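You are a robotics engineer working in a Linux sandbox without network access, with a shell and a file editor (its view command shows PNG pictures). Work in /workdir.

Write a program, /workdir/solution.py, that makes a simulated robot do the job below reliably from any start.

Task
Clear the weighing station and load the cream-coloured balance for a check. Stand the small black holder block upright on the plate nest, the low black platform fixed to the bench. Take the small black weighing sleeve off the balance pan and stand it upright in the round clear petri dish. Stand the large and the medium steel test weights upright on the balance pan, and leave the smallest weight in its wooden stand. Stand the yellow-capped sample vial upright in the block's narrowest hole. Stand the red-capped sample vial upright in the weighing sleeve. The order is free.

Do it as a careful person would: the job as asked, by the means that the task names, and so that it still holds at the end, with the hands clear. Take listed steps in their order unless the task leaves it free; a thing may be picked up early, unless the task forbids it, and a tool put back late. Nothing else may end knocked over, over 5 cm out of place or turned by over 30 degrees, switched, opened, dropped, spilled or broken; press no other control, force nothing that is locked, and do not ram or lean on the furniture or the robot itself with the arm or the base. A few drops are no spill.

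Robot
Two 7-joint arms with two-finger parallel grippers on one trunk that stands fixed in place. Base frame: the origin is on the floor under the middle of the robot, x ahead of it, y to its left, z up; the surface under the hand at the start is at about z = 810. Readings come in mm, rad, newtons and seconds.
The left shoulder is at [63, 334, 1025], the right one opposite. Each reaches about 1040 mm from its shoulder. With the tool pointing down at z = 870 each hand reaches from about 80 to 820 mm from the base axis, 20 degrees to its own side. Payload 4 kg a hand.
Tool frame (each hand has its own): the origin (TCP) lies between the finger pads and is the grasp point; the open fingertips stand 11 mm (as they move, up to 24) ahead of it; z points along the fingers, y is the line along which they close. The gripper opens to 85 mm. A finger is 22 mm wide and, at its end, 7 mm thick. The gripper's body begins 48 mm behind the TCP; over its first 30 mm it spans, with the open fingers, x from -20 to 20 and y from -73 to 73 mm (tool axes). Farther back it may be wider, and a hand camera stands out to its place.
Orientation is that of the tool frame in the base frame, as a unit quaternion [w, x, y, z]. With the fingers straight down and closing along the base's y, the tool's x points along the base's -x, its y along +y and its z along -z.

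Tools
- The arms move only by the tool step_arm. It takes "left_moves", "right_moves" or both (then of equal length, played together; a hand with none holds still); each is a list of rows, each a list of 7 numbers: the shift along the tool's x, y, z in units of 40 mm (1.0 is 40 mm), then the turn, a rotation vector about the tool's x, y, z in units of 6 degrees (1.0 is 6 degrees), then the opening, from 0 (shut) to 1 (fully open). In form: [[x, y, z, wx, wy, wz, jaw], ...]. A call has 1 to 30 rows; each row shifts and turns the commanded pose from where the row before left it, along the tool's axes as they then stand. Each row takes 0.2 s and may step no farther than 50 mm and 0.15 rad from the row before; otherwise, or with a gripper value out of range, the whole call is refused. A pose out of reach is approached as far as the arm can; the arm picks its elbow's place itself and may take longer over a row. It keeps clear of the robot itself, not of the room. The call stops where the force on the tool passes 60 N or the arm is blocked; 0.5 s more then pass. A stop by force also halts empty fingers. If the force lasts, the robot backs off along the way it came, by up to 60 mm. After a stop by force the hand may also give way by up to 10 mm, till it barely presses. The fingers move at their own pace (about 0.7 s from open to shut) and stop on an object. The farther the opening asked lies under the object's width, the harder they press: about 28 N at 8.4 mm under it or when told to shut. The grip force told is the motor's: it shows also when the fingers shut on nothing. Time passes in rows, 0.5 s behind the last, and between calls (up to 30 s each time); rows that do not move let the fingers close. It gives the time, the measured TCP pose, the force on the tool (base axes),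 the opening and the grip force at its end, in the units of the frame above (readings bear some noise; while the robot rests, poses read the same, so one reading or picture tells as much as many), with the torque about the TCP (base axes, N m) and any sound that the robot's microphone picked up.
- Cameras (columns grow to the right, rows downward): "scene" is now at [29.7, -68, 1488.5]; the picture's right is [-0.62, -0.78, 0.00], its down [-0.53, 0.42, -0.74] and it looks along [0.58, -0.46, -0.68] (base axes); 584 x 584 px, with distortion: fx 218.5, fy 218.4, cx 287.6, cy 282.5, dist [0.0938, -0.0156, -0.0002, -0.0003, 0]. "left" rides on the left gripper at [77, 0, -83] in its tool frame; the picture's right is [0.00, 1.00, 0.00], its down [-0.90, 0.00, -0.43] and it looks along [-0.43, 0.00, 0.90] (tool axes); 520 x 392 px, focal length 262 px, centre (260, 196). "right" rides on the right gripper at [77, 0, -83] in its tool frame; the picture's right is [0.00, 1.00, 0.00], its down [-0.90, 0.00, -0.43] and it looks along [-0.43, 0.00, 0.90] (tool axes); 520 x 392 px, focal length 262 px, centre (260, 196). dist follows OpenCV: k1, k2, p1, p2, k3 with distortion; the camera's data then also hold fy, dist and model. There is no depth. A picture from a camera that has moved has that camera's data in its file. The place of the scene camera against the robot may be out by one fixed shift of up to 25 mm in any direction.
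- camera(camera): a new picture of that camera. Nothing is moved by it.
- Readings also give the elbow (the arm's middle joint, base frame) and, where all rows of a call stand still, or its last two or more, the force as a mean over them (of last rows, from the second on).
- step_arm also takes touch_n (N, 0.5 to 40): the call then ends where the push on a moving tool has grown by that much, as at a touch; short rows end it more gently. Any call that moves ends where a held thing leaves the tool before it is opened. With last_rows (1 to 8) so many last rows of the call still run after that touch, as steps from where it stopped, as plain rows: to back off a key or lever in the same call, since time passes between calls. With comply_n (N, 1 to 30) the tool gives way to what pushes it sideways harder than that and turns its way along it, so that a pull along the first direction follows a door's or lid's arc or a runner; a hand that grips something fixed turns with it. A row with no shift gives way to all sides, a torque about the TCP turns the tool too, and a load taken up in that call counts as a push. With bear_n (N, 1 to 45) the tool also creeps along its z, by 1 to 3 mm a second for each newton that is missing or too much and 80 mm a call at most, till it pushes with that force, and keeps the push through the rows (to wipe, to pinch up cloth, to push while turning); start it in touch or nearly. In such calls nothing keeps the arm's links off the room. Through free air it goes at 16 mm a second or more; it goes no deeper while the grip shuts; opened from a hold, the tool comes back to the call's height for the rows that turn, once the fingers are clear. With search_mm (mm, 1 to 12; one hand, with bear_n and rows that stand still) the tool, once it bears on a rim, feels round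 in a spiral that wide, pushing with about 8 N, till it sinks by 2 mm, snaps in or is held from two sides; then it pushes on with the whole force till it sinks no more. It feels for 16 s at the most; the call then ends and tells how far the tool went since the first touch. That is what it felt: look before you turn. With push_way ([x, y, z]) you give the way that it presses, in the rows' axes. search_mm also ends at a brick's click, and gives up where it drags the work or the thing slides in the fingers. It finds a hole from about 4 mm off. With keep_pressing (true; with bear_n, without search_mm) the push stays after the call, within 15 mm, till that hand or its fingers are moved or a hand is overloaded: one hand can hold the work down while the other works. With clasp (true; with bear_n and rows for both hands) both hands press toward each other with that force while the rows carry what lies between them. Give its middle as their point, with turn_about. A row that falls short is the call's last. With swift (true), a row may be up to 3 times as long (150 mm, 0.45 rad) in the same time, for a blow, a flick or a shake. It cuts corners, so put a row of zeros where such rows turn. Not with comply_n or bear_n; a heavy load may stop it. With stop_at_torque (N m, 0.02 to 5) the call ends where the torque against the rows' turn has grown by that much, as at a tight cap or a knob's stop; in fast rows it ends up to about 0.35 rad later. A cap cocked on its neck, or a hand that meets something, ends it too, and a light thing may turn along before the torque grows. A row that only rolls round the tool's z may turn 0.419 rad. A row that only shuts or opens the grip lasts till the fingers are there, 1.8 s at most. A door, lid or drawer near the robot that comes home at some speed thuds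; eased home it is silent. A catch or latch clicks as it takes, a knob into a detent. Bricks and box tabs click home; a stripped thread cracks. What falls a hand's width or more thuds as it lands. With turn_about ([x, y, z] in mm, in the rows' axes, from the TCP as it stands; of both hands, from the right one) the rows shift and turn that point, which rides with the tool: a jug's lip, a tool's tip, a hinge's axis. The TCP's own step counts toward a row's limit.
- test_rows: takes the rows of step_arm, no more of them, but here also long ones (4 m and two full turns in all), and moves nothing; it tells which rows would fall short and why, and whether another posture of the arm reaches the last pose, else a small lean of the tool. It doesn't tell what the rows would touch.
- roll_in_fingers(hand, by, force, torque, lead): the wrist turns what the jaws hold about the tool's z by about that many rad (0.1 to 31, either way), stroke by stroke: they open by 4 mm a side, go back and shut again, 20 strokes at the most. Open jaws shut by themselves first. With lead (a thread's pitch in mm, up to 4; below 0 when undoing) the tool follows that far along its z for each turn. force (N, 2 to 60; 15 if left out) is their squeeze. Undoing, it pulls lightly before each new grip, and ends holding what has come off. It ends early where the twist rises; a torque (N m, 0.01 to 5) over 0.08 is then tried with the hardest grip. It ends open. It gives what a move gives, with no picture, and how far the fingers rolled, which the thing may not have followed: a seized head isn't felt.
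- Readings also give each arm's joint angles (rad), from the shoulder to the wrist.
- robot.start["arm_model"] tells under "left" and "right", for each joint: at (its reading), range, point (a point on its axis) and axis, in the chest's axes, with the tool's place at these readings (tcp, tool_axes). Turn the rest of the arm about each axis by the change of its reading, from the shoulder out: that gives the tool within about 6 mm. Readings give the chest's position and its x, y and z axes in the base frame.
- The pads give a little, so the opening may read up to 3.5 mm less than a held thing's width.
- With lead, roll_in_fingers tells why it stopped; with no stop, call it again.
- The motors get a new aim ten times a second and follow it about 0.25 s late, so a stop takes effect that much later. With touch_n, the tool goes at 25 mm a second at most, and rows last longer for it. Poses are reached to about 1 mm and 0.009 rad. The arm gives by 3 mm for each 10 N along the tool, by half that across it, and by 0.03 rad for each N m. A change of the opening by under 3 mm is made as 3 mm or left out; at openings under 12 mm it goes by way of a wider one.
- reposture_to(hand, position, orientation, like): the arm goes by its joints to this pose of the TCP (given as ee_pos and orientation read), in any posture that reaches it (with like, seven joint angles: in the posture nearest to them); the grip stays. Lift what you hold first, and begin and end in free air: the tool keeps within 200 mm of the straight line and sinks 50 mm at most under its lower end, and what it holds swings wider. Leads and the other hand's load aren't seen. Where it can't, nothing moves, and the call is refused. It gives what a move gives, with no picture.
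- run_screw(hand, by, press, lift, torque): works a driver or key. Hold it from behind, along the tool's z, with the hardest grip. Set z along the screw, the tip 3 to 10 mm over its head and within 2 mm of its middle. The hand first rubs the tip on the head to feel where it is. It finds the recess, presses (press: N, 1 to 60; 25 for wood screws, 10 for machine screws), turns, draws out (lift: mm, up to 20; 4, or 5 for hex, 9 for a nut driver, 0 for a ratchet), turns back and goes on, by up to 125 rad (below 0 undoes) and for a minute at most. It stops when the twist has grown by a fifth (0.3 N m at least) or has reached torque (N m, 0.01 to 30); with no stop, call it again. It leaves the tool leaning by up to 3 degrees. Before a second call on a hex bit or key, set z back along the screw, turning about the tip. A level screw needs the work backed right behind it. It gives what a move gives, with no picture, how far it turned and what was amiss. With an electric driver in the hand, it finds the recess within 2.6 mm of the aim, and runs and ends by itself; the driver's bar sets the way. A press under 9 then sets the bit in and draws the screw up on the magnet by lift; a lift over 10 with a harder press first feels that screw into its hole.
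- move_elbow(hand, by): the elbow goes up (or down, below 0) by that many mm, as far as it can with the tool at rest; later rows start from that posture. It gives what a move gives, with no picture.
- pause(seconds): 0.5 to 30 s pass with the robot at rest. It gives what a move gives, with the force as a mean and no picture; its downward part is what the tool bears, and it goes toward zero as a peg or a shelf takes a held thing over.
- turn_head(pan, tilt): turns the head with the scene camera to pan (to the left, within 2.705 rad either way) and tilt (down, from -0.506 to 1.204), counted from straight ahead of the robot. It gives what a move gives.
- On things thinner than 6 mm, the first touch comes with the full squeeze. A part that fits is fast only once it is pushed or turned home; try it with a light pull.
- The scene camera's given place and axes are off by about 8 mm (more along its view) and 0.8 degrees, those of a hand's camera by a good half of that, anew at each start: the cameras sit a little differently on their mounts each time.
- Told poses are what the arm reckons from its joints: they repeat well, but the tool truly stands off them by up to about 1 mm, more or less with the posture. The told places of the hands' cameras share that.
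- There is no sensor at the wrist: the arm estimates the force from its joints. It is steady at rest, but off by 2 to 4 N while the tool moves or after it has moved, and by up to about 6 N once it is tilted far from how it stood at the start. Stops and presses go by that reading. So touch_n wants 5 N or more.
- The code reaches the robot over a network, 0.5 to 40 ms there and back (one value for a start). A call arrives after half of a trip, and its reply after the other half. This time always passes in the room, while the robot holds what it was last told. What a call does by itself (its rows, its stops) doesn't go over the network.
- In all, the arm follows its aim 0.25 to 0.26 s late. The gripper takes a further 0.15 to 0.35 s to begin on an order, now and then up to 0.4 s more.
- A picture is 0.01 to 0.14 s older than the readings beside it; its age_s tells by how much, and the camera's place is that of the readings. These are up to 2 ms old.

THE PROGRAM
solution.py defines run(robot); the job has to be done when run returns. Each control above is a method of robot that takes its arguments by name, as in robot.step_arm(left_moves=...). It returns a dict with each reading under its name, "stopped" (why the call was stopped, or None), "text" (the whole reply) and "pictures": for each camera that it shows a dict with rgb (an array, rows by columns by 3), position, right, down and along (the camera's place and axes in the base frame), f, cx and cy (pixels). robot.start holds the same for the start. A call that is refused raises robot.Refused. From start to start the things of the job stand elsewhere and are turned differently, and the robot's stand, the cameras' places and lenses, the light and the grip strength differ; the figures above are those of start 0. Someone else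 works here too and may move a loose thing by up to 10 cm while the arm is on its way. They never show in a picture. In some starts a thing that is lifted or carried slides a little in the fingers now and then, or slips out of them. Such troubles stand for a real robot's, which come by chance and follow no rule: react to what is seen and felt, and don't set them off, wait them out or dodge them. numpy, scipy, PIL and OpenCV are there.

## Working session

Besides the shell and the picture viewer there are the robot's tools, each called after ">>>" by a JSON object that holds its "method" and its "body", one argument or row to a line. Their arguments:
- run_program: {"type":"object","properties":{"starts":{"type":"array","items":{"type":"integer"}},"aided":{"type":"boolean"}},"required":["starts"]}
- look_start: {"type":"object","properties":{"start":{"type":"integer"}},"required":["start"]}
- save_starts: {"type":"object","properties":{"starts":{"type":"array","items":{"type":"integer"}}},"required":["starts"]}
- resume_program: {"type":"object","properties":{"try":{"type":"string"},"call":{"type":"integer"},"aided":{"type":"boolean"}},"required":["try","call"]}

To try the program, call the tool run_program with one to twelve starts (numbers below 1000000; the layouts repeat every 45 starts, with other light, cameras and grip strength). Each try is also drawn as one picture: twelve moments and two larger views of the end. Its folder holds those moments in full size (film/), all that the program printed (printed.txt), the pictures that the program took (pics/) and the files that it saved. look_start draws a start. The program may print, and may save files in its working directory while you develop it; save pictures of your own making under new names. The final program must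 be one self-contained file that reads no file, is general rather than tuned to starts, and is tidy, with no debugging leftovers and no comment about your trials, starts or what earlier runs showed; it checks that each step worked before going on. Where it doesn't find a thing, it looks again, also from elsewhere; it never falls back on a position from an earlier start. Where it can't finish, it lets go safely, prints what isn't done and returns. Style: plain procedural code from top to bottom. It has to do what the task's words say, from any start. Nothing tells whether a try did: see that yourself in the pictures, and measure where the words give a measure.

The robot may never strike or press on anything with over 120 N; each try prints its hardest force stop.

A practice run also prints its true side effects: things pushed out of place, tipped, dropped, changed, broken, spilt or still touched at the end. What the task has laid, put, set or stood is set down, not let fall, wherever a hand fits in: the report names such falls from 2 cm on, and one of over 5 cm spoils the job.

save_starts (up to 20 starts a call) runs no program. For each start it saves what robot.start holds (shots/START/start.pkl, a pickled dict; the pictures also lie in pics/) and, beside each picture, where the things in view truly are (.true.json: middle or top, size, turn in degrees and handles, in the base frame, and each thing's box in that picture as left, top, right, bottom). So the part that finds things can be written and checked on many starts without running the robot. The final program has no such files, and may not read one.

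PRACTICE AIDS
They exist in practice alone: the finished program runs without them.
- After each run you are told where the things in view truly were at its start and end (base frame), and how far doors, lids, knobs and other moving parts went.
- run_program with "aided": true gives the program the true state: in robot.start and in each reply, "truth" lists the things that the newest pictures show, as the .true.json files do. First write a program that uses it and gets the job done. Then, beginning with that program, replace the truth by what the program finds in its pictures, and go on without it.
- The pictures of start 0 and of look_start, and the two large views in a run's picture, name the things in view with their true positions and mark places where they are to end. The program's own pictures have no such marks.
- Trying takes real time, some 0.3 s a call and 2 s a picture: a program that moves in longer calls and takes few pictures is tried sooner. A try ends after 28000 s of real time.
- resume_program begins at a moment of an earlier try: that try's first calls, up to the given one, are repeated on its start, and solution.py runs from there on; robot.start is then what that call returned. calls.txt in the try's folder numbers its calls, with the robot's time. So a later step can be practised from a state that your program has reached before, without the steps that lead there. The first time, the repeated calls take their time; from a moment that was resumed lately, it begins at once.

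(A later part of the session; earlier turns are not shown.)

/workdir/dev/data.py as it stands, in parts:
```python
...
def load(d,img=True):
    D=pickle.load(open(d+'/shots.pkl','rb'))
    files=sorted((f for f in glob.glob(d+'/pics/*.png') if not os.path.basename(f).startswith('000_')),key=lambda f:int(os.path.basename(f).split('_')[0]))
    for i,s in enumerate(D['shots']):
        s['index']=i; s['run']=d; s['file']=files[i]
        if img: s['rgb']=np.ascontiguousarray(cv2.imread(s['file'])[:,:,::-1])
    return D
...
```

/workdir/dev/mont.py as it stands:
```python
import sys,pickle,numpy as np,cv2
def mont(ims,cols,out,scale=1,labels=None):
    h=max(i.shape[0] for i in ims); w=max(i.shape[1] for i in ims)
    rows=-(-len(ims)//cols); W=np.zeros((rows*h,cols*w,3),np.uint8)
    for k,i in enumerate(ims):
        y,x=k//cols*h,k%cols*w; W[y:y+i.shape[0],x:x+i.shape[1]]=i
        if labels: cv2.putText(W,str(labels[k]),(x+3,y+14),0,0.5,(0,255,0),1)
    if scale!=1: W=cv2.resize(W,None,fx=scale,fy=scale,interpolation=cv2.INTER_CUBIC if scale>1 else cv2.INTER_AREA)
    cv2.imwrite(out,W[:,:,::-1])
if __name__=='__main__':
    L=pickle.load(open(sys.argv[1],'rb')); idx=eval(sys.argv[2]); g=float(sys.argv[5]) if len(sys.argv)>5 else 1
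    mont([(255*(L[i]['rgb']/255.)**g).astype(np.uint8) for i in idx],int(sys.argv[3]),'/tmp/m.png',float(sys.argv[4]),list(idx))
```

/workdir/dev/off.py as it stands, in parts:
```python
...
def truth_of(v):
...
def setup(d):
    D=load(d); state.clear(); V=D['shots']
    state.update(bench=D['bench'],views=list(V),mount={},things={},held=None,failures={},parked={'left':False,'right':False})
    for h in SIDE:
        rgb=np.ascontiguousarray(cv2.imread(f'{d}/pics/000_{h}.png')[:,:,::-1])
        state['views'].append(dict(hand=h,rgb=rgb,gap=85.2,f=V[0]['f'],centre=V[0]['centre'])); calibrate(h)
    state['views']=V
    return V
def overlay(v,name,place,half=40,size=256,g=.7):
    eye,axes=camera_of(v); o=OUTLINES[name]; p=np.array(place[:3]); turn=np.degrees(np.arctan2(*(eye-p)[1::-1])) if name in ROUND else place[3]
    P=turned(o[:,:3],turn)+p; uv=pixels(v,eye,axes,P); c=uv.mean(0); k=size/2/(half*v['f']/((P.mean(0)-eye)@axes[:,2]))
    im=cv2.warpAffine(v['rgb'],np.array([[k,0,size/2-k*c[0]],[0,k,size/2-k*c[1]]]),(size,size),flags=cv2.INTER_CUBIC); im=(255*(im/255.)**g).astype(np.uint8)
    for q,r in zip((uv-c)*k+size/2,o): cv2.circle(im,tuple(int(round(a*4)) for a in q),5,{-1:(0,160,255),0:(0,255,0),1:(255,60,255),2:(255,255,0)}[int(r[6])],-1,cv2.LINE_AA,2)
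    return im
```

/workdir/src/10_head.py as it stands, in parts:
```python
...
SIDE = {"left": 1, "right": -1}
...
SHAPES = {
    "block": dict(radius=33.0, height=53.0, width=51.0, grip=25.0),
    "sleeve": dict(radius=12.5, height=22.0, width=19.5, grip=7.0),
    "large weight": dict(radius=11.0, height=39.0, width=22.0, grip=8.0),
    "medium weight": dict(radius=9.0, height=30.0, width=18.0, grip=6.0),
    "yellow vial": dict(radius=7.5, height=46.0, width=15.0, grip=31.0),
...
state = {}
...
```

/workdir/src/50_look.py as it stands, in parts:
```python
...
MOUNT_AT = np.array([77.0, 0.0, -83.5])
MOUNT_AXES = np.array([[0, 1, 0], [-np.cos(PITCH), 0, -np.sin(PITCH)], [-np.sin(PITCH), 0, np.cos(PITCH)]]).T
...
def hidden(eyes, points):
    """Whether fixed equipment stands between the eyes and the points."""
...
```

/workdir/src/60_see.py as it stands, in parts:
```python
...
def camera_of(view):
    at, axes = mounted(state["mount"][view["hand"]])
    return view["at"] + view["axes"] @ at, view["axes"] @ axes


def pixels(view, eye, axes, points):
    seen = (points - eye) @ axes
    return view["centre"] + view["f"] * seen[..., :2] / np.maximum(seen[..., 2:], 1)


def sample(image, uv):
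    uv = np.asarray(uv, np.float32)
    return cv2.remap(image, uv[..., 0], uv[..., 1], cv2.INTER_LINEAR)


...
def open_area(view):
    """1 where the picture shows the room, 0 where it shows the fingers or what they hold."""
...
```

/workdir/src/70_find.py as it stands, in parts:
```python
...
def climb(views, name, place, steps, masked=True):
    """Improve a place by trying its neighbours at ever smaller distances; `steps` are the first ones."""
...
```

```bash
cd /workdir; cat > /tmp/t.py <<'E'
exec(open('/workdir/dev/off.py').read())
rec=[]; ims={}
for d in sorted(glob.glob('runs/00[78]*')):
    V=setup(d)
    for v in V[3:]:
        eye,axes=camera_of(v)
        for n,t in truth_of(v).items():
            if n==v['held'] or t[4]>2: continue
            top=t[:3]+[0,0,SHAPES[n]['height']]; dist=np.linalg.norm(top-eye)
            if dist>420: continue
            uv=pixels(v,eye,axes,top)
            if not(30<uv[0]<490 and 30<uv[1]<360) or sample(open_area(v),uv[None,None])[0,0]<1 or hidden(eye,top[None])[0]: continue
            if n=='sleeve' and 'red vial' in truth_of(v) and np.linalg.norm(truth_of(v)['red vial'][:2]-t[:2])<5: continue
            p,s=climb([v],n,t[:4],[1.6,1.6,0,2 if n=='block' else 0])
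            ang=np.degrees(np.arccos((eye-top)[2]/dist)); e=p-t[:4]
            rec.append((n,d,v['index'],dist,ang,s,*e,*(axes.T@e[:3])))
            if dist<230: ims.setdefault(n,[]).append((v,p))
pickle.dump(rec,open('/tmp/rec.pkl','wb'))
for n in SHAPES:
    R=np.array([r[3:] for r in rec if r[0]==n])
    for lo,hi in ((0,150),(150,230),(230,420)):
        r=R[(R[:,0]>lo)&(R[:,0]<=hi)]
        if len(r): print(n,lo,len(r),'score',np.percentile(r[:,2],[0,10,50]),'err',np.percentile(np.hypot(r[:,3],r[:,4]),[50,90,100]),'cam bias',np.median(r[:,7:9],0),'turn',np.percentile(abs(r[:,6]),[50,100]))
o=[]
for n,h in [('block',42),('sleeve',24),('large weight',28),('red vial',26),('dish',56)]:
    for i in np.linspace(0,len(ims[n])-1,6).astype(int): o.append(overlay(*ims[n][i][:1],n,ims[n][i][1],h))
mont(o,6,'/tmp/m.png')
E
python3 /tmp/t.py
```

```text
block 0 55 score [0.33 0.38 0.44] err [1.43 2.79 3.47] cam bias [0.55 0.36] turn [0.62 3.  ]
block 150 60 score [0.26 0.35 0.51] err [1.47 2.83 3.75] cam bias [0.55 0.49] turn [0.88 4.5 ]
block 230 41 score [0.46 0.48 0.58] err [2.28 6.23 6.72] cam bias [0.23 1.44] turn [0.62 2.88]
sleeve 0 27 score [0.38 0.4  0.47] err [1.9  3.77 4.32] cam bias [-0.1   1.69] turn [0. 0.]
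sleeve 150 44 score [0.36 0.45 0.51] err [1.54 3.72 4.32] cam bias [0.43 1.03] turn [0. 0.]
sleeve 230 33 score [0.31 0.43 0.57] err [2.32 3.73 5.22] cam bias [0.11 1.66] turn [0. 0.]
large weight 0 54 score [0.25 0.29 0.44] err [2.81 3.97 5.95] cam bias [-0.36  1.48] turn [0. 0.]
large weight 150 34 score [0.28 0.34 0.43] err [2.31 4.14 5.95] cam bias [-0.19  1.48] turn [0. 0.]
large weight 230 30 score [0.22 0.27 0.45] err [1.89 3.24 6.12] cam bias [0.81 1.27] turn [0. 0.]
medium weight 0 30 score [0.17 0.28 0.39] err [2.81 3.55 5.78] cam bias [-0.04  0.81] turn [0. 0.]
medium weight 150 25 score [0.36 0.42 0.49] err [2.33 3.15 3.56] cam bias [0.36 1.28] turn [0. 0.]
medium weight 230 42 score [0.15 0.36 0.46] err [2.69 3.79 4.55] cam bias [0.13 1.15] turn [0. 0.]
yellow vial 0 21 score [0.37 0.4  0.48] err [1.08 2.35 2.8 ] cam bias [0.68 0.8 ] turn [0. 0.]
yellow vial 150 32 score [0.16 0.26 0.42] err [1.6  2.51 3.04] cam bias [0.36 0.46] turn [0. 0.]
yellow vial 230 41 score [0.06 0.23 0.34] err [2.41 3.9  5.94] cam bias [0.34 0.6 ] turn [0. 0.]
red vial 0 31 score [0.22 0.34 0.43] err [1.5  2.47 4.14] cam bias [0.4  1.21] turn [0. 0.]
red vial 150 37 score [0.21 0.25 0.48] err [1.64 3.28 4.13] cam bias [-0.28  1.02] turn [0. 0.]
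red vial 230 65 score [0.29 0.33 0.45] err [1.66 3.12 6.6 ] cam bias [0.02 1.01] turn [0. 0.]
dish 150 60 score [0.25 0.29 0.35] err [2.59 3.69 4.08] cam bias [0.63 2.  ] turn [0. 0.]
dish 230 108 score [0.23 0.27 0.36] err [2.27 3.75 5.77] cam bias [-0.1   1.33] turn [0. 0.]
```

View /tmp/m.png

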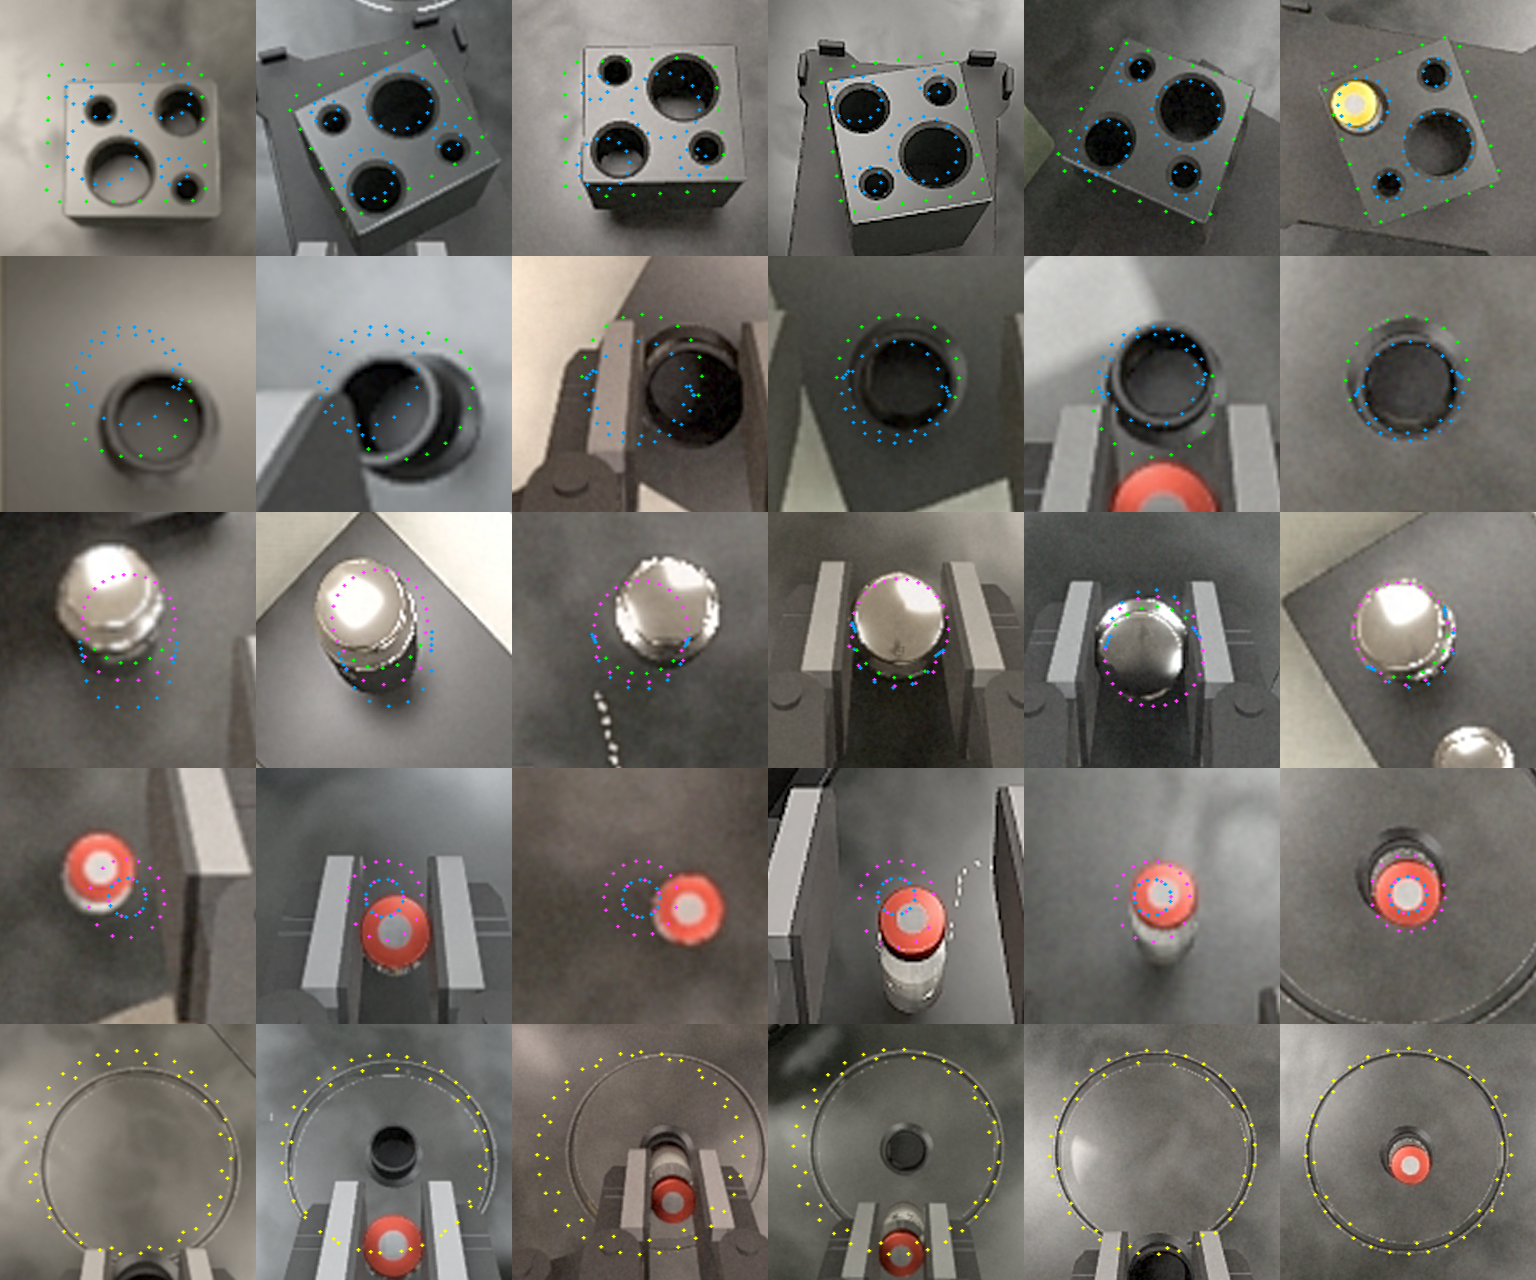

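```bash
cd /workdir; cat > /tmp/t2.py <<'E'
exec(open('/workdir/dev/off.py').read())
rec=pickle.load(open('/tmp/rec.pkl','rb')); obs=[]; keys={}; mounts={}
for d in sorted({r[1] for r in rec}):
    V=setup(d)
    for h in SIDE: mounts[d,h]=state['mount'][h].copy()
    for r in rec:
        if r[1]!=d or r[0] not in('block','red vial','yellow vial') or r[5]<.35 or r[4]>45: continue
        v=V[r[2]]; t=truth_of(v)[r[0]]; top=t[:3]+np.array(r[6:9])+[0,0,SHAPES[r[0]]['height']]
        k=keys.setdefault((d,r[0],*t[:3]),len(keys)); obs.append((d,v['hand'],k,pixels(v,*camera_of(v),top),v['at'],v['axes'],r[3],t[:3]+[0,0,SHAPES[r[0]]['height']],r[0]=='block'))
mk={k:i for i,k in enumerate(sorted({o[:2] for o in obs}))}; n=len(keys); m=len(mk)
K=np.array([o[2] for o in obs]); MI=np.array([mk[o[:2]] for o in obs]); UV=np.array([o[3] for o in obs]); AT=np.array([o[4] for o in obs]); AX=np.array([o[5] for o in obs]); T=np.array([o[7] for o in obs]); DI=np.array([o[6] for o in obs]); B=np.array([o[8] for o in obs])
M0=np.array([mounts[k] for k in mk])
def res(x,per):
    g=x[:6]; dz=x[6:8]; P=x[8:8+3*n].reshape(n,3); pm=x[8+3*n:].reshape(m,6); sh=(M0+g+per*pm)[MI]
    eye=AT+np.einsum('nij,nj->ni',AX,MOUNT_AT+sh[:,:3]@MOUNT_AXES.T); ax=AX@MOUNT_AXES@Rotation.from_rotvec(np.radians(sh[:,3:])).as_matrix()
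    q=np.einsum('nij,ni->nj',ax,T+P[K]+np.outer(np.where(B,dz[0],dz[1]),[0,0,1])-eye); r=(np.array([260,196])+261.6*q[:,:2]/q[:,2:]-UV)*DI[:,None]/261.6
    return np.r_[r.ravel()/.4,P.ravel()/1,dz/.5,(pm/[.7,.7,1,.2,.2,.2]).ravel()]
for per in (0,1):
    s=least_squares(res,np.zeros(8+3*n+6*m),args=(per,),loss='soft_l1'); r=s.fun[:2*len(obs)].reshape(-1,2)*.4
    print(per,len(obs),'g',s.x[:8],'rms',np.median(abs(r),0)*1.48,'P',s.x[8:8+3*n].reshape(n,3).std(0))
    if per:
        for k,i in mk.items(): print(k,(MI==i).sum(),s.x[8+3*n:].reshape(m,6)[i],M0[i,3:])
E
python3 /tmp/t2.py
```

```text
0 289 g [-0.43  0.08  1.52  0.27  0.03  0.02 -2.33 -0.06] rms [0.4  0.34] P [0.79 1.11 0.66]
1 289 g [-0.11 -0.07  0.75  0.28  0.01  0.06 -1.66  0.44] rms [0.3  0.23] P [0.59 0.72 0.51]
('runs/007_start0', 'left') 1 [ 0.47 -0.57  0.21  0.15  0.11 -0.03] [-0.2  -0.16  0.45]
('runs/007_start0', 'right') 21 [-0.44  0.41  0.31  0.05 -0.28 -0.15] [-0.48  0.39  0.23]
('runs/008_start1', 'left') 3 [ 0.11 -0.47 -1.   -0.    0.5   0.09] [-0.15  0.41  0.01]
('runs/008_start1', 'right') 45 [-0.54 -0.51  0.31  0.06  0.03 -0.1 ] [-0.59  0.08 -0.19]
('runs/008_start11', 'right') 35 [ 0.2  -0.25 -0.49  0.14 -0.1  -0.02] [-0.61 -0.13 -0.11]
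('runs/008_start15', 'left') 12 [ 0.64  0.05  0.87 -0.    0.06  0.02] [-0.25  0.37 -0.02]
('runs/008_start15', 'right') 48 [ 0.19 -0.24  0.51 -0.08 -0.06 -0.01] [0.03 0.14 0.3 ]
('runs/008_start23', 'right') 38 [-0.37  1.    0.28  0.1   0.08 -0.04] [-0.18 -0.19 -0.67]
('runs/008_start35', 'left') 4 [ 0.56  0.46 -2.84 -0.24 -0.19  0.25] [ 0.05 -0.01 -0.06]
('runs/008_start35', 'right') 52 [-0.1   0.16  0.1  -0.28  0.1   0.04] [-0.04  0.06 -0.  ]
('runs/008_start6', 'left') 30 [-0.89  0.19 -0.18 -0.03 -0.1   0.01] [-0.08  0.67  0.33]
```

```bash
cd /workdir; ls; ls src dev runs; wc -l src/* dev/*; cat dev/build.sh
```

```text
dev
pics
runs
shots
solution.py
src
start0
dev:
aid.py
ba.py
base.py
build.sh
crops.py
data.py
fing.py
layouts.py
lg
mont.py
off.py
offplan.py
rect.py
wrap.py

runs:
004_start0
005_start0
006_start0
007_start0
008_start1
008_start11
008_start15
008_start23
008_start35
008_start6

src:
10_head.py
20_room.py
30_plan.py
40_move.py
50_look.py
60_see.py
70_find.py
80_job0.py
  102 src/10_head.py
  150 src/20_room.py
  113 src/30_plan.py
  131 src/40_move.py
   70 src/50_look.py
   98 src/60_see.py
  147 src/70_find.py
  150 src/80_job0.py
   28 dev/aid.py
   43 dev/ba.py
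   38 dev/base.py
    6 dev/build.sh
   22 dev/crops.py
   24 dev/data.py
   37 dev/fing.py
   19 dev/layouts.py
    3 dev/lg
   12 dev/mont.py
   37 dev/off.py
   37 dev/offplan.py
   20 dev/rect.py
   44 dev/wrap.py
 1331 total
#!/bin/bash
cd /workdir
if [ "$1" = aid ]; then cat src/10_head.py src/20_room.py src/30_plan.py src/40_move.py src/50_look.py src/80_job0.py dev/wrap.py dev/aid.py > solution.py
elif [ "$1" = final ]; then cat src/[1-7]*.py src/90_job.py > solution.py
else cat src/[1-7]*.py src/90_job.py dev/wrap.py > solution.py; fi
python3 -c "import ast;ast.parse(open('/workdir/solution.py').read())"
```

```bash
cd /workdir; cat src/10_head.py src/20_room.py src/30_plan.py
```

```text
"""Clear the weighing station and load the balance.

Lengths are in mm and angles in degrees. A pose is (x, y, z, heading, tilt) of the TCP in the base
frame: the hand camera stands toward `heading`, and the fingers lean by `tilt` toward that side.
The bench frame has its origin under the middle of the plate nest and x along the nest's long side.
"""
import cv2
import numpy as np
from scipy.optimize import least_squares
from scipy.spatial.transform import Rotation

SIDE = {"left": 1, "right": -1}
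UPPER_ARM, FOREARM, HAND_LENGTH = 420.8, 314.4, 309.5
OPEN = 85.2
GRIP_POINT = 12.0
HIGH = 1230.0

BENCH_Z, NEST_Z, PAN_Z, DISH_Z = 810.0, 839.0, 868.0, 814.0
PAN = np.array([295.5, 463.0])
PAN_HALF = np.array([40.0, 32.0])
NEST_HALF = np.array([64.0, 43.0])
NARROW_HOLE = np.array([-12.5, 13.4])

# The station's fixed equipment in the bench frame: x from, x to, y from, y to, top.
FIXTURES = np.array([
    [-160, 700, -700, 582, 810],  # bench
    [-58, 152, 437, 563, 828],  # shaker: feet, body, rack
    [-45, 133, 450, 544, 908],
    [-28, 103, 449, 538, 951],
    [195, 226, 392, 534, 860],  # balance: front bar, base, pan, tower, display, lugs, cord
    [224, 366, 397, 531, 856],
    [255.5, 335.5, 431, 495, 868],
    [362, 530, 392, 535, 1040],
    [385, 530, 388, 538, 1105],
    [365, 402, 372, 555, 865],
    [450, 520, 350, 395, 1100],
    [-64, 64, -43, 43, 839],  # nest and its corner tabs
    [-70, -55, -47, -33, 845],
    [-70, -55, 33, 47, 845],
    [55, 70, -47, -33, 845],
    [55, 70, 33, 47, 845],
    [-29, 9, 76, 170, 940],  # clamp, its vial, hoses and cable
    [-18, -2, 106, 124, 986],
    [-25, 20, 160, 215, 860],
    [5, 70, 195, 255, 850],
    [50, 115, 235, 290, 835],
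    [95, 125, 280, 380, 825],
    [110, 170, 380, 455, 905],
    [425, 540, -75, 25, 1090],  # plate hotel
    [225, 700, 660, 810, 970],  # barrier posts and belt
    [-620, -268, -132, 68, 900],  # control box
    [-47, 80, -288, -202, 826],  # well plate and tube rack
    [-213, -85, -278, -190, 862],
], float)

# radius and height of each loose thing, its width in the fingers, and how far over its foot they end
SHAPES = {
    "block": dict(radius=33.0, height=53.0, width=51.0, grip=25.0),
    "sleeve": dict(radius=12.5, height=22.0, width=19.5, grip=7.0),
    "large weight": dict(radius=11.0, height=39.0, width=22.0, grip=8.0),
    "medium weight": dict(radius=9.0, height=30.0, width=18.0, grip=6.0),
    "yellow vial": dict(radius=7.5, height=46.0, width=15.0, grip=31.0),
    "red vial": dict(radius=7.5, height=46.0, width=15.0, grip=26.0),
    "dish": dict(radius=44.0, height=14.0),
}

state = {}


def wrap(angle, period=360.0):
    return (angle + period / 2) % period - period / 2


def unit(vectors):
    return vectors / np.maximum(np.linalg.norm(vectors, axis=-1, keepdims=True), 1e-9)


def turned(points, angle):
    """Points (x, y, ...) turned about the vertical."""
    points = np.array(points, float)
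    c, s = np.cos(np.radians(angle)), np.sin(np.radians(angle))
    points[..., :2] = points[..., :2] @ np.array([[c, s], [-s, c]])
    return points


def placed(points, where):
    """Points of a frame that stands at `where` = (x, y, turn), given in the base frame."""
    points = turned(points, where[2])
    points[..., :2] += where[:2]
    return points


def from_bench(points):
    return placed(points, state["bench"])


def to_bench(points):
    points = np.array(points, float)
    points[..., :2] -= state["bench"][:2]
    return turned(points, -state["bench"][2])


# ---------------------------------------------------------------- the arm and the room around it

def axes_of(heading, tilt):
    h, t = np.broadcast_arrays(np.radians(heading), np.radians(tilt))
    x = np.stack([np.cos(t) * np.cos(h), np.cos(t) * np.sin(h), np.sin(t)], -1)
    z = np.stack([np.sin(t) * np.cos(h), np.sin(t) * np.sin(h), -np.cos(t)], -1)
    return np.stack([x, np.cross(z, x), z], -1)


def shoulder(hand):
    return np.array([60.0, 330.0 * SIDE[hand], 1025.0])


def bearing(hand, points):
    offset = np.asarray(points)[..., :2] - shoulder(hand)[:2]
    return np.degrees(np.arctan2(offset[..., 1], offset[..., 0]))


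def unwound(hand, poses):
    """The same poses with the heading that the wrist reaches without passing its stop."""
    poses = np.array(poses, float)
    poses[..., 3] = bearing(hand, poses) + wrap(poses[..., 3] - bearing(hand, poses))
    return poses


def angle_about(axis, start, end):
    return np.arctan2((np.cross(start, end) * axis).sum(-1), (start * end).sum(-1))


def posture(hand, poses):
    """Elbow, wrist and joint angles of the arm that holds these poses with its elbow up."""
    axes = axes_of(poses[..., 3], poses[..., 4])
    tool = axes[..., 2]
    wrist = poses[..., :3] - HAND_LENGTH * tool
    line = wrist - shoulder(hand)
    span = np.clip(np.linalg.norm(line, axis=-1, keepdims=True), 120, UPPER_ARM + FOREARM - 0.1)
    line = unit(line)
    up = unit([0, 0, 1] - line * line[..., 2:])
    along = (UPPER_ARM ** 2 - FOREARM ** 2 + span ** 2) / (2 * span)
    upper = along * line + np.sqrt(UPPER_ARM ** 2 - along ** 2) * up
    elbow = shoulder(hand) + upper
    fore, hinge = unit(wrist - elbow), np.cross(up, line)
    bend = unit(np.cross(fore, tool))
    side = SIDE[hand]
    joints = np.stack([-side * np.radians(bearing(hand, wrist)),
                       angle_about(hinge, np.array([0, 0, 1.0]), unit(upper)),
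                       np.zeros(line.shape[:-1]),
                       angle_about(hinge, unit(upper), fore),
                       side * angle_about(fore, hinge, bend),
                       angle_about(bend, fore, tool),
                       side * angle_about(tool, bend, -axes[..., 1])], -1)
    return elbow, wrist, joints


def strain(hand, poses):
    """0 for an easy posture, 1 at the end of what the arm can do."""
    _, wrist, joints = posture(hand, poses)
    span = np.linalg.norm(wrist - shoulder(hand), axis=-1)
    roll, bend, spin = np.abs(np.moveaxis(joints[..., 4:], -1, 0))
    spin = np.where(roll < 2, spin, np.radians(abs(poses[..., 3] - bearing(hand, poses))) + 1.5)
    near = np.linalg.norm(poses[..., :2] - shoulder(hand)[:2], axis=-1)
    return np.max([0 * span, (span - 640) / 91, (380 - span) / 95, (260 - near) / 90,
                   (0.5 - bend) / 0.55, (bend - 1.7) / 0.25, (roll - 1.2) / 2.1, (spin - 1.6) / 1.1,
                   abs(poses[..., 3] - bearing(hand, poses)) / 40 - 3,
                   (-SIDE[hand] * bearing(hand, wrist) - 55) / 30,
                   (SIDE[hand] * bearing(hand, wrist) - 100) / 30], axis=0)


def fingertip(gap):
    return np.sqrt(57.4 ** 2 - (gap / 2 - 5.6) ** 2) - 32.9


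def hand_balls(gap):
    """Balls (x, y, z, radius) in the tool frame that cover the hand."""
    y, tip = gap / 2, fingertip(gap)
    pivot = np.array([0, y + 25.5, tip - 51, 8])
    knuckle = np.array([0, 55 + gap / 12, -63 - gap / 3.6, 9])
    quarter = np.array([[7.5, y + 3.3, tip - 3.5, 3.5], [7, y + 4, tip - 13, 4.2], [6, y + 5.5, tip - 26, 5.5],
                        [6, y + 9, tip - 40, 8], [12, y / 2 + 9, tip / 2 - 62, 9], [0, 20, -76, 22],
                        pivot, knuckle, (pivot + knuckle) / 2])
    half = np.vstack([quarter, quarter[:5] * [-1, 1, 1, 1], [[62, 22, -158, 28], [-36, 10, -103, 22]]])
    middle = [[83, 0, -97, 26], [50, 0, -100, 24], [0, 0, -103, 42], [0, 0, -140, 40], [0, 0, -180, 40],
              [0, 0, -220, 44], [0, 0, -262, 50], [0, 0, -HAND_LENGTH, 58]]
    return np.vstack([half, half * [1, -1, 1, 1], middle])


def obstacles(skip=()):
    """Rows of (x, y, half x, half y, top, ring, rounding) in the bench frame."""
    x0, x1, y0, y1, top = FIXTURES.T
    rows = list(np.column_stack([(x0 + x1) / 2, (y0 + y1) / 2, (x1 - x0) / 2, (y1 - y0) / 2, top, 0 * top, 0 * top]))
    for name, thing in state["things"].items():
        if name not in skip and name != state["held"]:
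            radius, top = SHAPES[name]["radius"], thing["at"][2] + SHAPES[name]["height"]
            ring, rounding = (radius, 1.0) if name == "dish" else (0.0, radius)
            rows.append([*to_bench(thing["at"])[:2], 0, 0, top, ring, rounding])
    return np.array(rows)


def distance_to(solids, points):
    points = to_bench(points).astype(np.float32)
    least = np.full(points.shape[:-1], np.inf, np.float32)
    x, y, z = (points[..., i].copy() for i in range(3))
    for cx, cy, hx, hy, top, ring, rounding in solids.tolist():
        aside = np.hypot(np.maximum(abs(x - cx) - hx, 0), np.maximum(abs(y - cy) - hy, 0))
        aside = np.maximum(abs(aside - ring) - rounding, 0)
        least = np.minimum(least, np.hypot(aside, np.maximum(z - top, 0)))
    return least


def clearance(hand, poses, gap, skip=(), load=None):
    """Least free distance around the hand and arm, and around the `load` in the fingers."""
    solids, balls = obstacles(skip), hand_balls(gap)
    axes = axes_of(poses[:, 3], poses[:, 4])
    centres = poses[:, None, :3] + np.einsum("nij,kj->nki", axes, balls[:, :3])
    room = distance_to(solids, centres) - balls[:, 3]
    column = np.linalg.norm(centres[..., :2] - shoulder(hand)[:2], axis=-1) - balls[:, 3] - 70
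    least = np.minimum(room, np.where(centres[..., 2] < 1150, column, np.inf)).min(1)
    elbow, wrist, _ = posture(hand, poses)
    share = np.linspace(0, 0.85, 6)[:, None]
    least = np.minimum(least, distance_to(solids, elbow[:, None] + share * (wrist - elbow)[:, None]).min(1) - 65)
    if load:
        shape = SHAPES[load]
        rim = placed([[shape["radius"], 0, 0]] * 1, [0, 0, 0])
        rim = np.vstack([turned(rim, a) for a in range(0, 360, 45)] + [[0, 0, 0]])
        feet = poses[:, :3] - grip_offset(load, poses[:, 3], poses[:, 4])
        least = np.minimum(least, distance_to(solids, feet[:, None] + rim).min(1))
    return least


def grip_offset(name, heading, tilt):
    """From the foot of a thing to the TCP that holds it."""
    lean = np.radians(tilt)
    offset = -GRIP_POINT * axes_of(heading, tilt)[..., 2]
    offset[..., 2] += SHAPES[name]["grip"] + GRIP_POINT * np.cos(lean) + 11 * abs(np.sin(lean))
    return offset


def grip_poses(hand, name, foot, headings, tilts):
    heading, tilt = (a.ravel().astype(float) for a in np.meshgrid(headings, tilts))
    return unwound(hand, np.column_stack([foot + grip_offset(name, heading, tilt), heading, tilt]))


def shifted(pose, up=0.0, back=0.0):
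    pose = np.array(pose, float)
    pose[..., 2] += up
    pose[..., 0] -= back * np.cos(np.radians(pose[..., 3]))
    pose[..., 1] -= back * np.sin(np.radians(pose[..., 3]))
    return pose


# ---------------------------------------------------------------- choosing grips and paths

TILTS = np.array([-20, -10, 0, 10, 20, 30, 38, 46, 54, 62, 68], float)
HEADINGS = np.arange(0, 360, 10.0)


def ready_gap(name):
    return SHAPES[name]["width"] + (22 if name == "block" else 14)


def grip_costs(hand, name, foot, headings, tilts=TILTS):
    """Poses that hold the thing at `foot`, and how awkward each is; both by tilt and heading."""
    poses = grip_poses(hand, name, foot, headings, tilts)
    hard = np.maximum(strain(hand, poses), strain(hand, shifted(poses, up=30)))
    costs, within = np.full(len(poses), np.inf), hard < 1
    if within.any():
        touch = clearance(hand, poses[within], ready_gap(name), [name])
        room = clearance(hand, shifted(poses[within], up=6), ready_gap(name), [name])
        cramped = np.clip(1 - np.minimum(room, touch + 6) / 9, 0, 1) + np.clip(1 - room / 16, 0, 1) ** 2
        costs[within] = np.where(touch > 1.5, 2.5 * hard[within] ** 3 + 4 * cramped, np.inf)
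    return poses.reshape(len(tilts), -1, 5), costs.reshape(len(tilts), -1)


def pick_headings(name):
    thing = state["things"][name]
    return thing["turn"] + np.arange(0, 360, 90.0) if name == "block" else HEADINGS


def best_by_tilt(hand, name, foot, headings):
    poses, costs = grip_costs(hand, name, foot, headings)
    costs = costs + 0.1 * ((poses[..., 3] - bearing(hand, poses)) / 60) ** 2
    rows, best = np.arange(len(TILTS)), costs.argmin(1)
    return poses[rows, best], costs[rows, best]


def tilt_costs(name):
    return ((TILTS - 34) / 30) ** 2 if "vial" in name else ((TILTS - 25) / 45) ** 2


def free_spots(name):
    """Places on the bench where the thing can stand well clear of everything."""
    x, y = np.meshgrid(np.arange(-90, 400, 70.0), np.arange(-130, 400, 70.0))
    spots = from_bench(np.column_stack([x.ravel(), y.ravel(), np.full(x.size, BENCH_Z)]))
    free = distance_to(obstacles([name])[1:], spots) > SHAPES[name]["radius"] + 45
    if "dish" in state["things"]:
        free &= np.linalg.norm(spots - state["things"]["dish"]["at"], axis=1) > 60
    return spots[free]


def plan_carry(name, targets, relay=True):
    """The best way to bring a thing to one of `targets`: in one go, or first to a spot on the bench."""
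    foot, plans = state["things"][name]["at"], []
    picks = {hand: best_by_tilt(hand, name, foot, pick_headings(name)) for hand in SIDE}

    def cheapest(starts, target):
        found = []
        for hand in SIDE:
            poses, costs = best_by_tilt(hand, name, target, HEADINGS)
            total = starts[hand][1] + costs + tilt_costs(name) + state["failures"].get((name, hand), 0)
            i = total.argmin()
            found.append(dict(cost=total[i], hand=hand, pick=starts[hand][0][i], place=poses[i], target=target))
        return min(found, key=lambda plan: plan["cost"])

    for target in targets:
        plans.append(dict(cheapest(picks, target), final=True))
    if relay and min(plan["cost"] for plan in plans) > 4.5:
        for spot in free_spots(name):
            first = cheapest(picks, spot)
            if first["cost"] + 2.5 < min(plan["cost"] for plan in plans) and np.linalg.norm(spot - foot) > 30:
                again = {hand: best_by_tilt(hand, name, spot, HEADINGS) for hand in SIDE}
                plans.append(dict(first, cost=first["cost"] + cheapest(again, targets[0])["cost"] + 2.5, final=False))
    return min(plans, key=lambda plan: plan["cost"])


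def between(start, end, step, turn):
    change = np.abs(end - start)
    count = int(np.ceil(max(np.linalg.norm(change[:3]) / step, (change[3] + change[4]) / turn, 1)))
    return np.linspace(start, end, count + 1)[1:]


def route(hand, start, goal, gap, load=None):
    """Corner poses of a low, free path that rises, crosses over the loose things and comes down."""
    ends = np.array([start, goal])
    floor = 915 - GRIP_POINT + (SHAPES[load]["grip"] if load else 0)
    rng, options = np.random.default_rng(0), []
    for height in np.arange(floor, 1260, 20):
        options.append([np.r_[end[:2], max(end[2], height), end[3:]] for end in ends])
    for _ in range(500):
        first, last = (np.r_[end[:2], max(end[2], rng.uniform(floor - 30, floor + 120)), end[3:]] for end in ends)
        via = first + (last - first) * rng.uniform(0.1, 0.9) + rng.normal(0, [130, 130, 0, 25, 0 if load else 12])
        via[2] = rng.uniform(floor, 1250)
        options.append([first, via, last])

    def length(corners):
        path = np.array([start, *corners, goal])
        steps = np.diff(path, axis=0) * [1, 1, 3 if load else 1, 1, 1]
        return np.linalg.norm(steps, axis=1).sum() + 80 * len(corners)

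    at_ends = clearance(hand, ends, gap, load=load)
    for limit, margin in ((0.8, 22), (0.97, 14), (1.05, 8)):
        for corners in sorted(options, key=length):
            path = np.array([start, *corners, goal])
            poses = np.vstack([between(a, b, 18, 6) for a, b in zip(path, path[1:])])
            away = np.linalg.norm(poses[:, None, :2] - ends[:, :2], axis=-1) + abs(poses[:, None, 3:] - ends[:, 3:]).sum(-1)
            allowed = np.maximum(limit, (strain(hand, ends) + 0.08 - away / 1500).max(1))
            if (strain(hand, poses) > allowed).any():
                continue
            needed = np.minimum(margin, (np.minimum(at_ends, 10) - 1 + 0.12 * away).min(1))
            if (clearance(hand, poses, gap, load=load) >= needed).all():
                return [pose for pose, before in zip(path[1:], path) if np.abs(pose - before).max() > 0.01]
    return None
```

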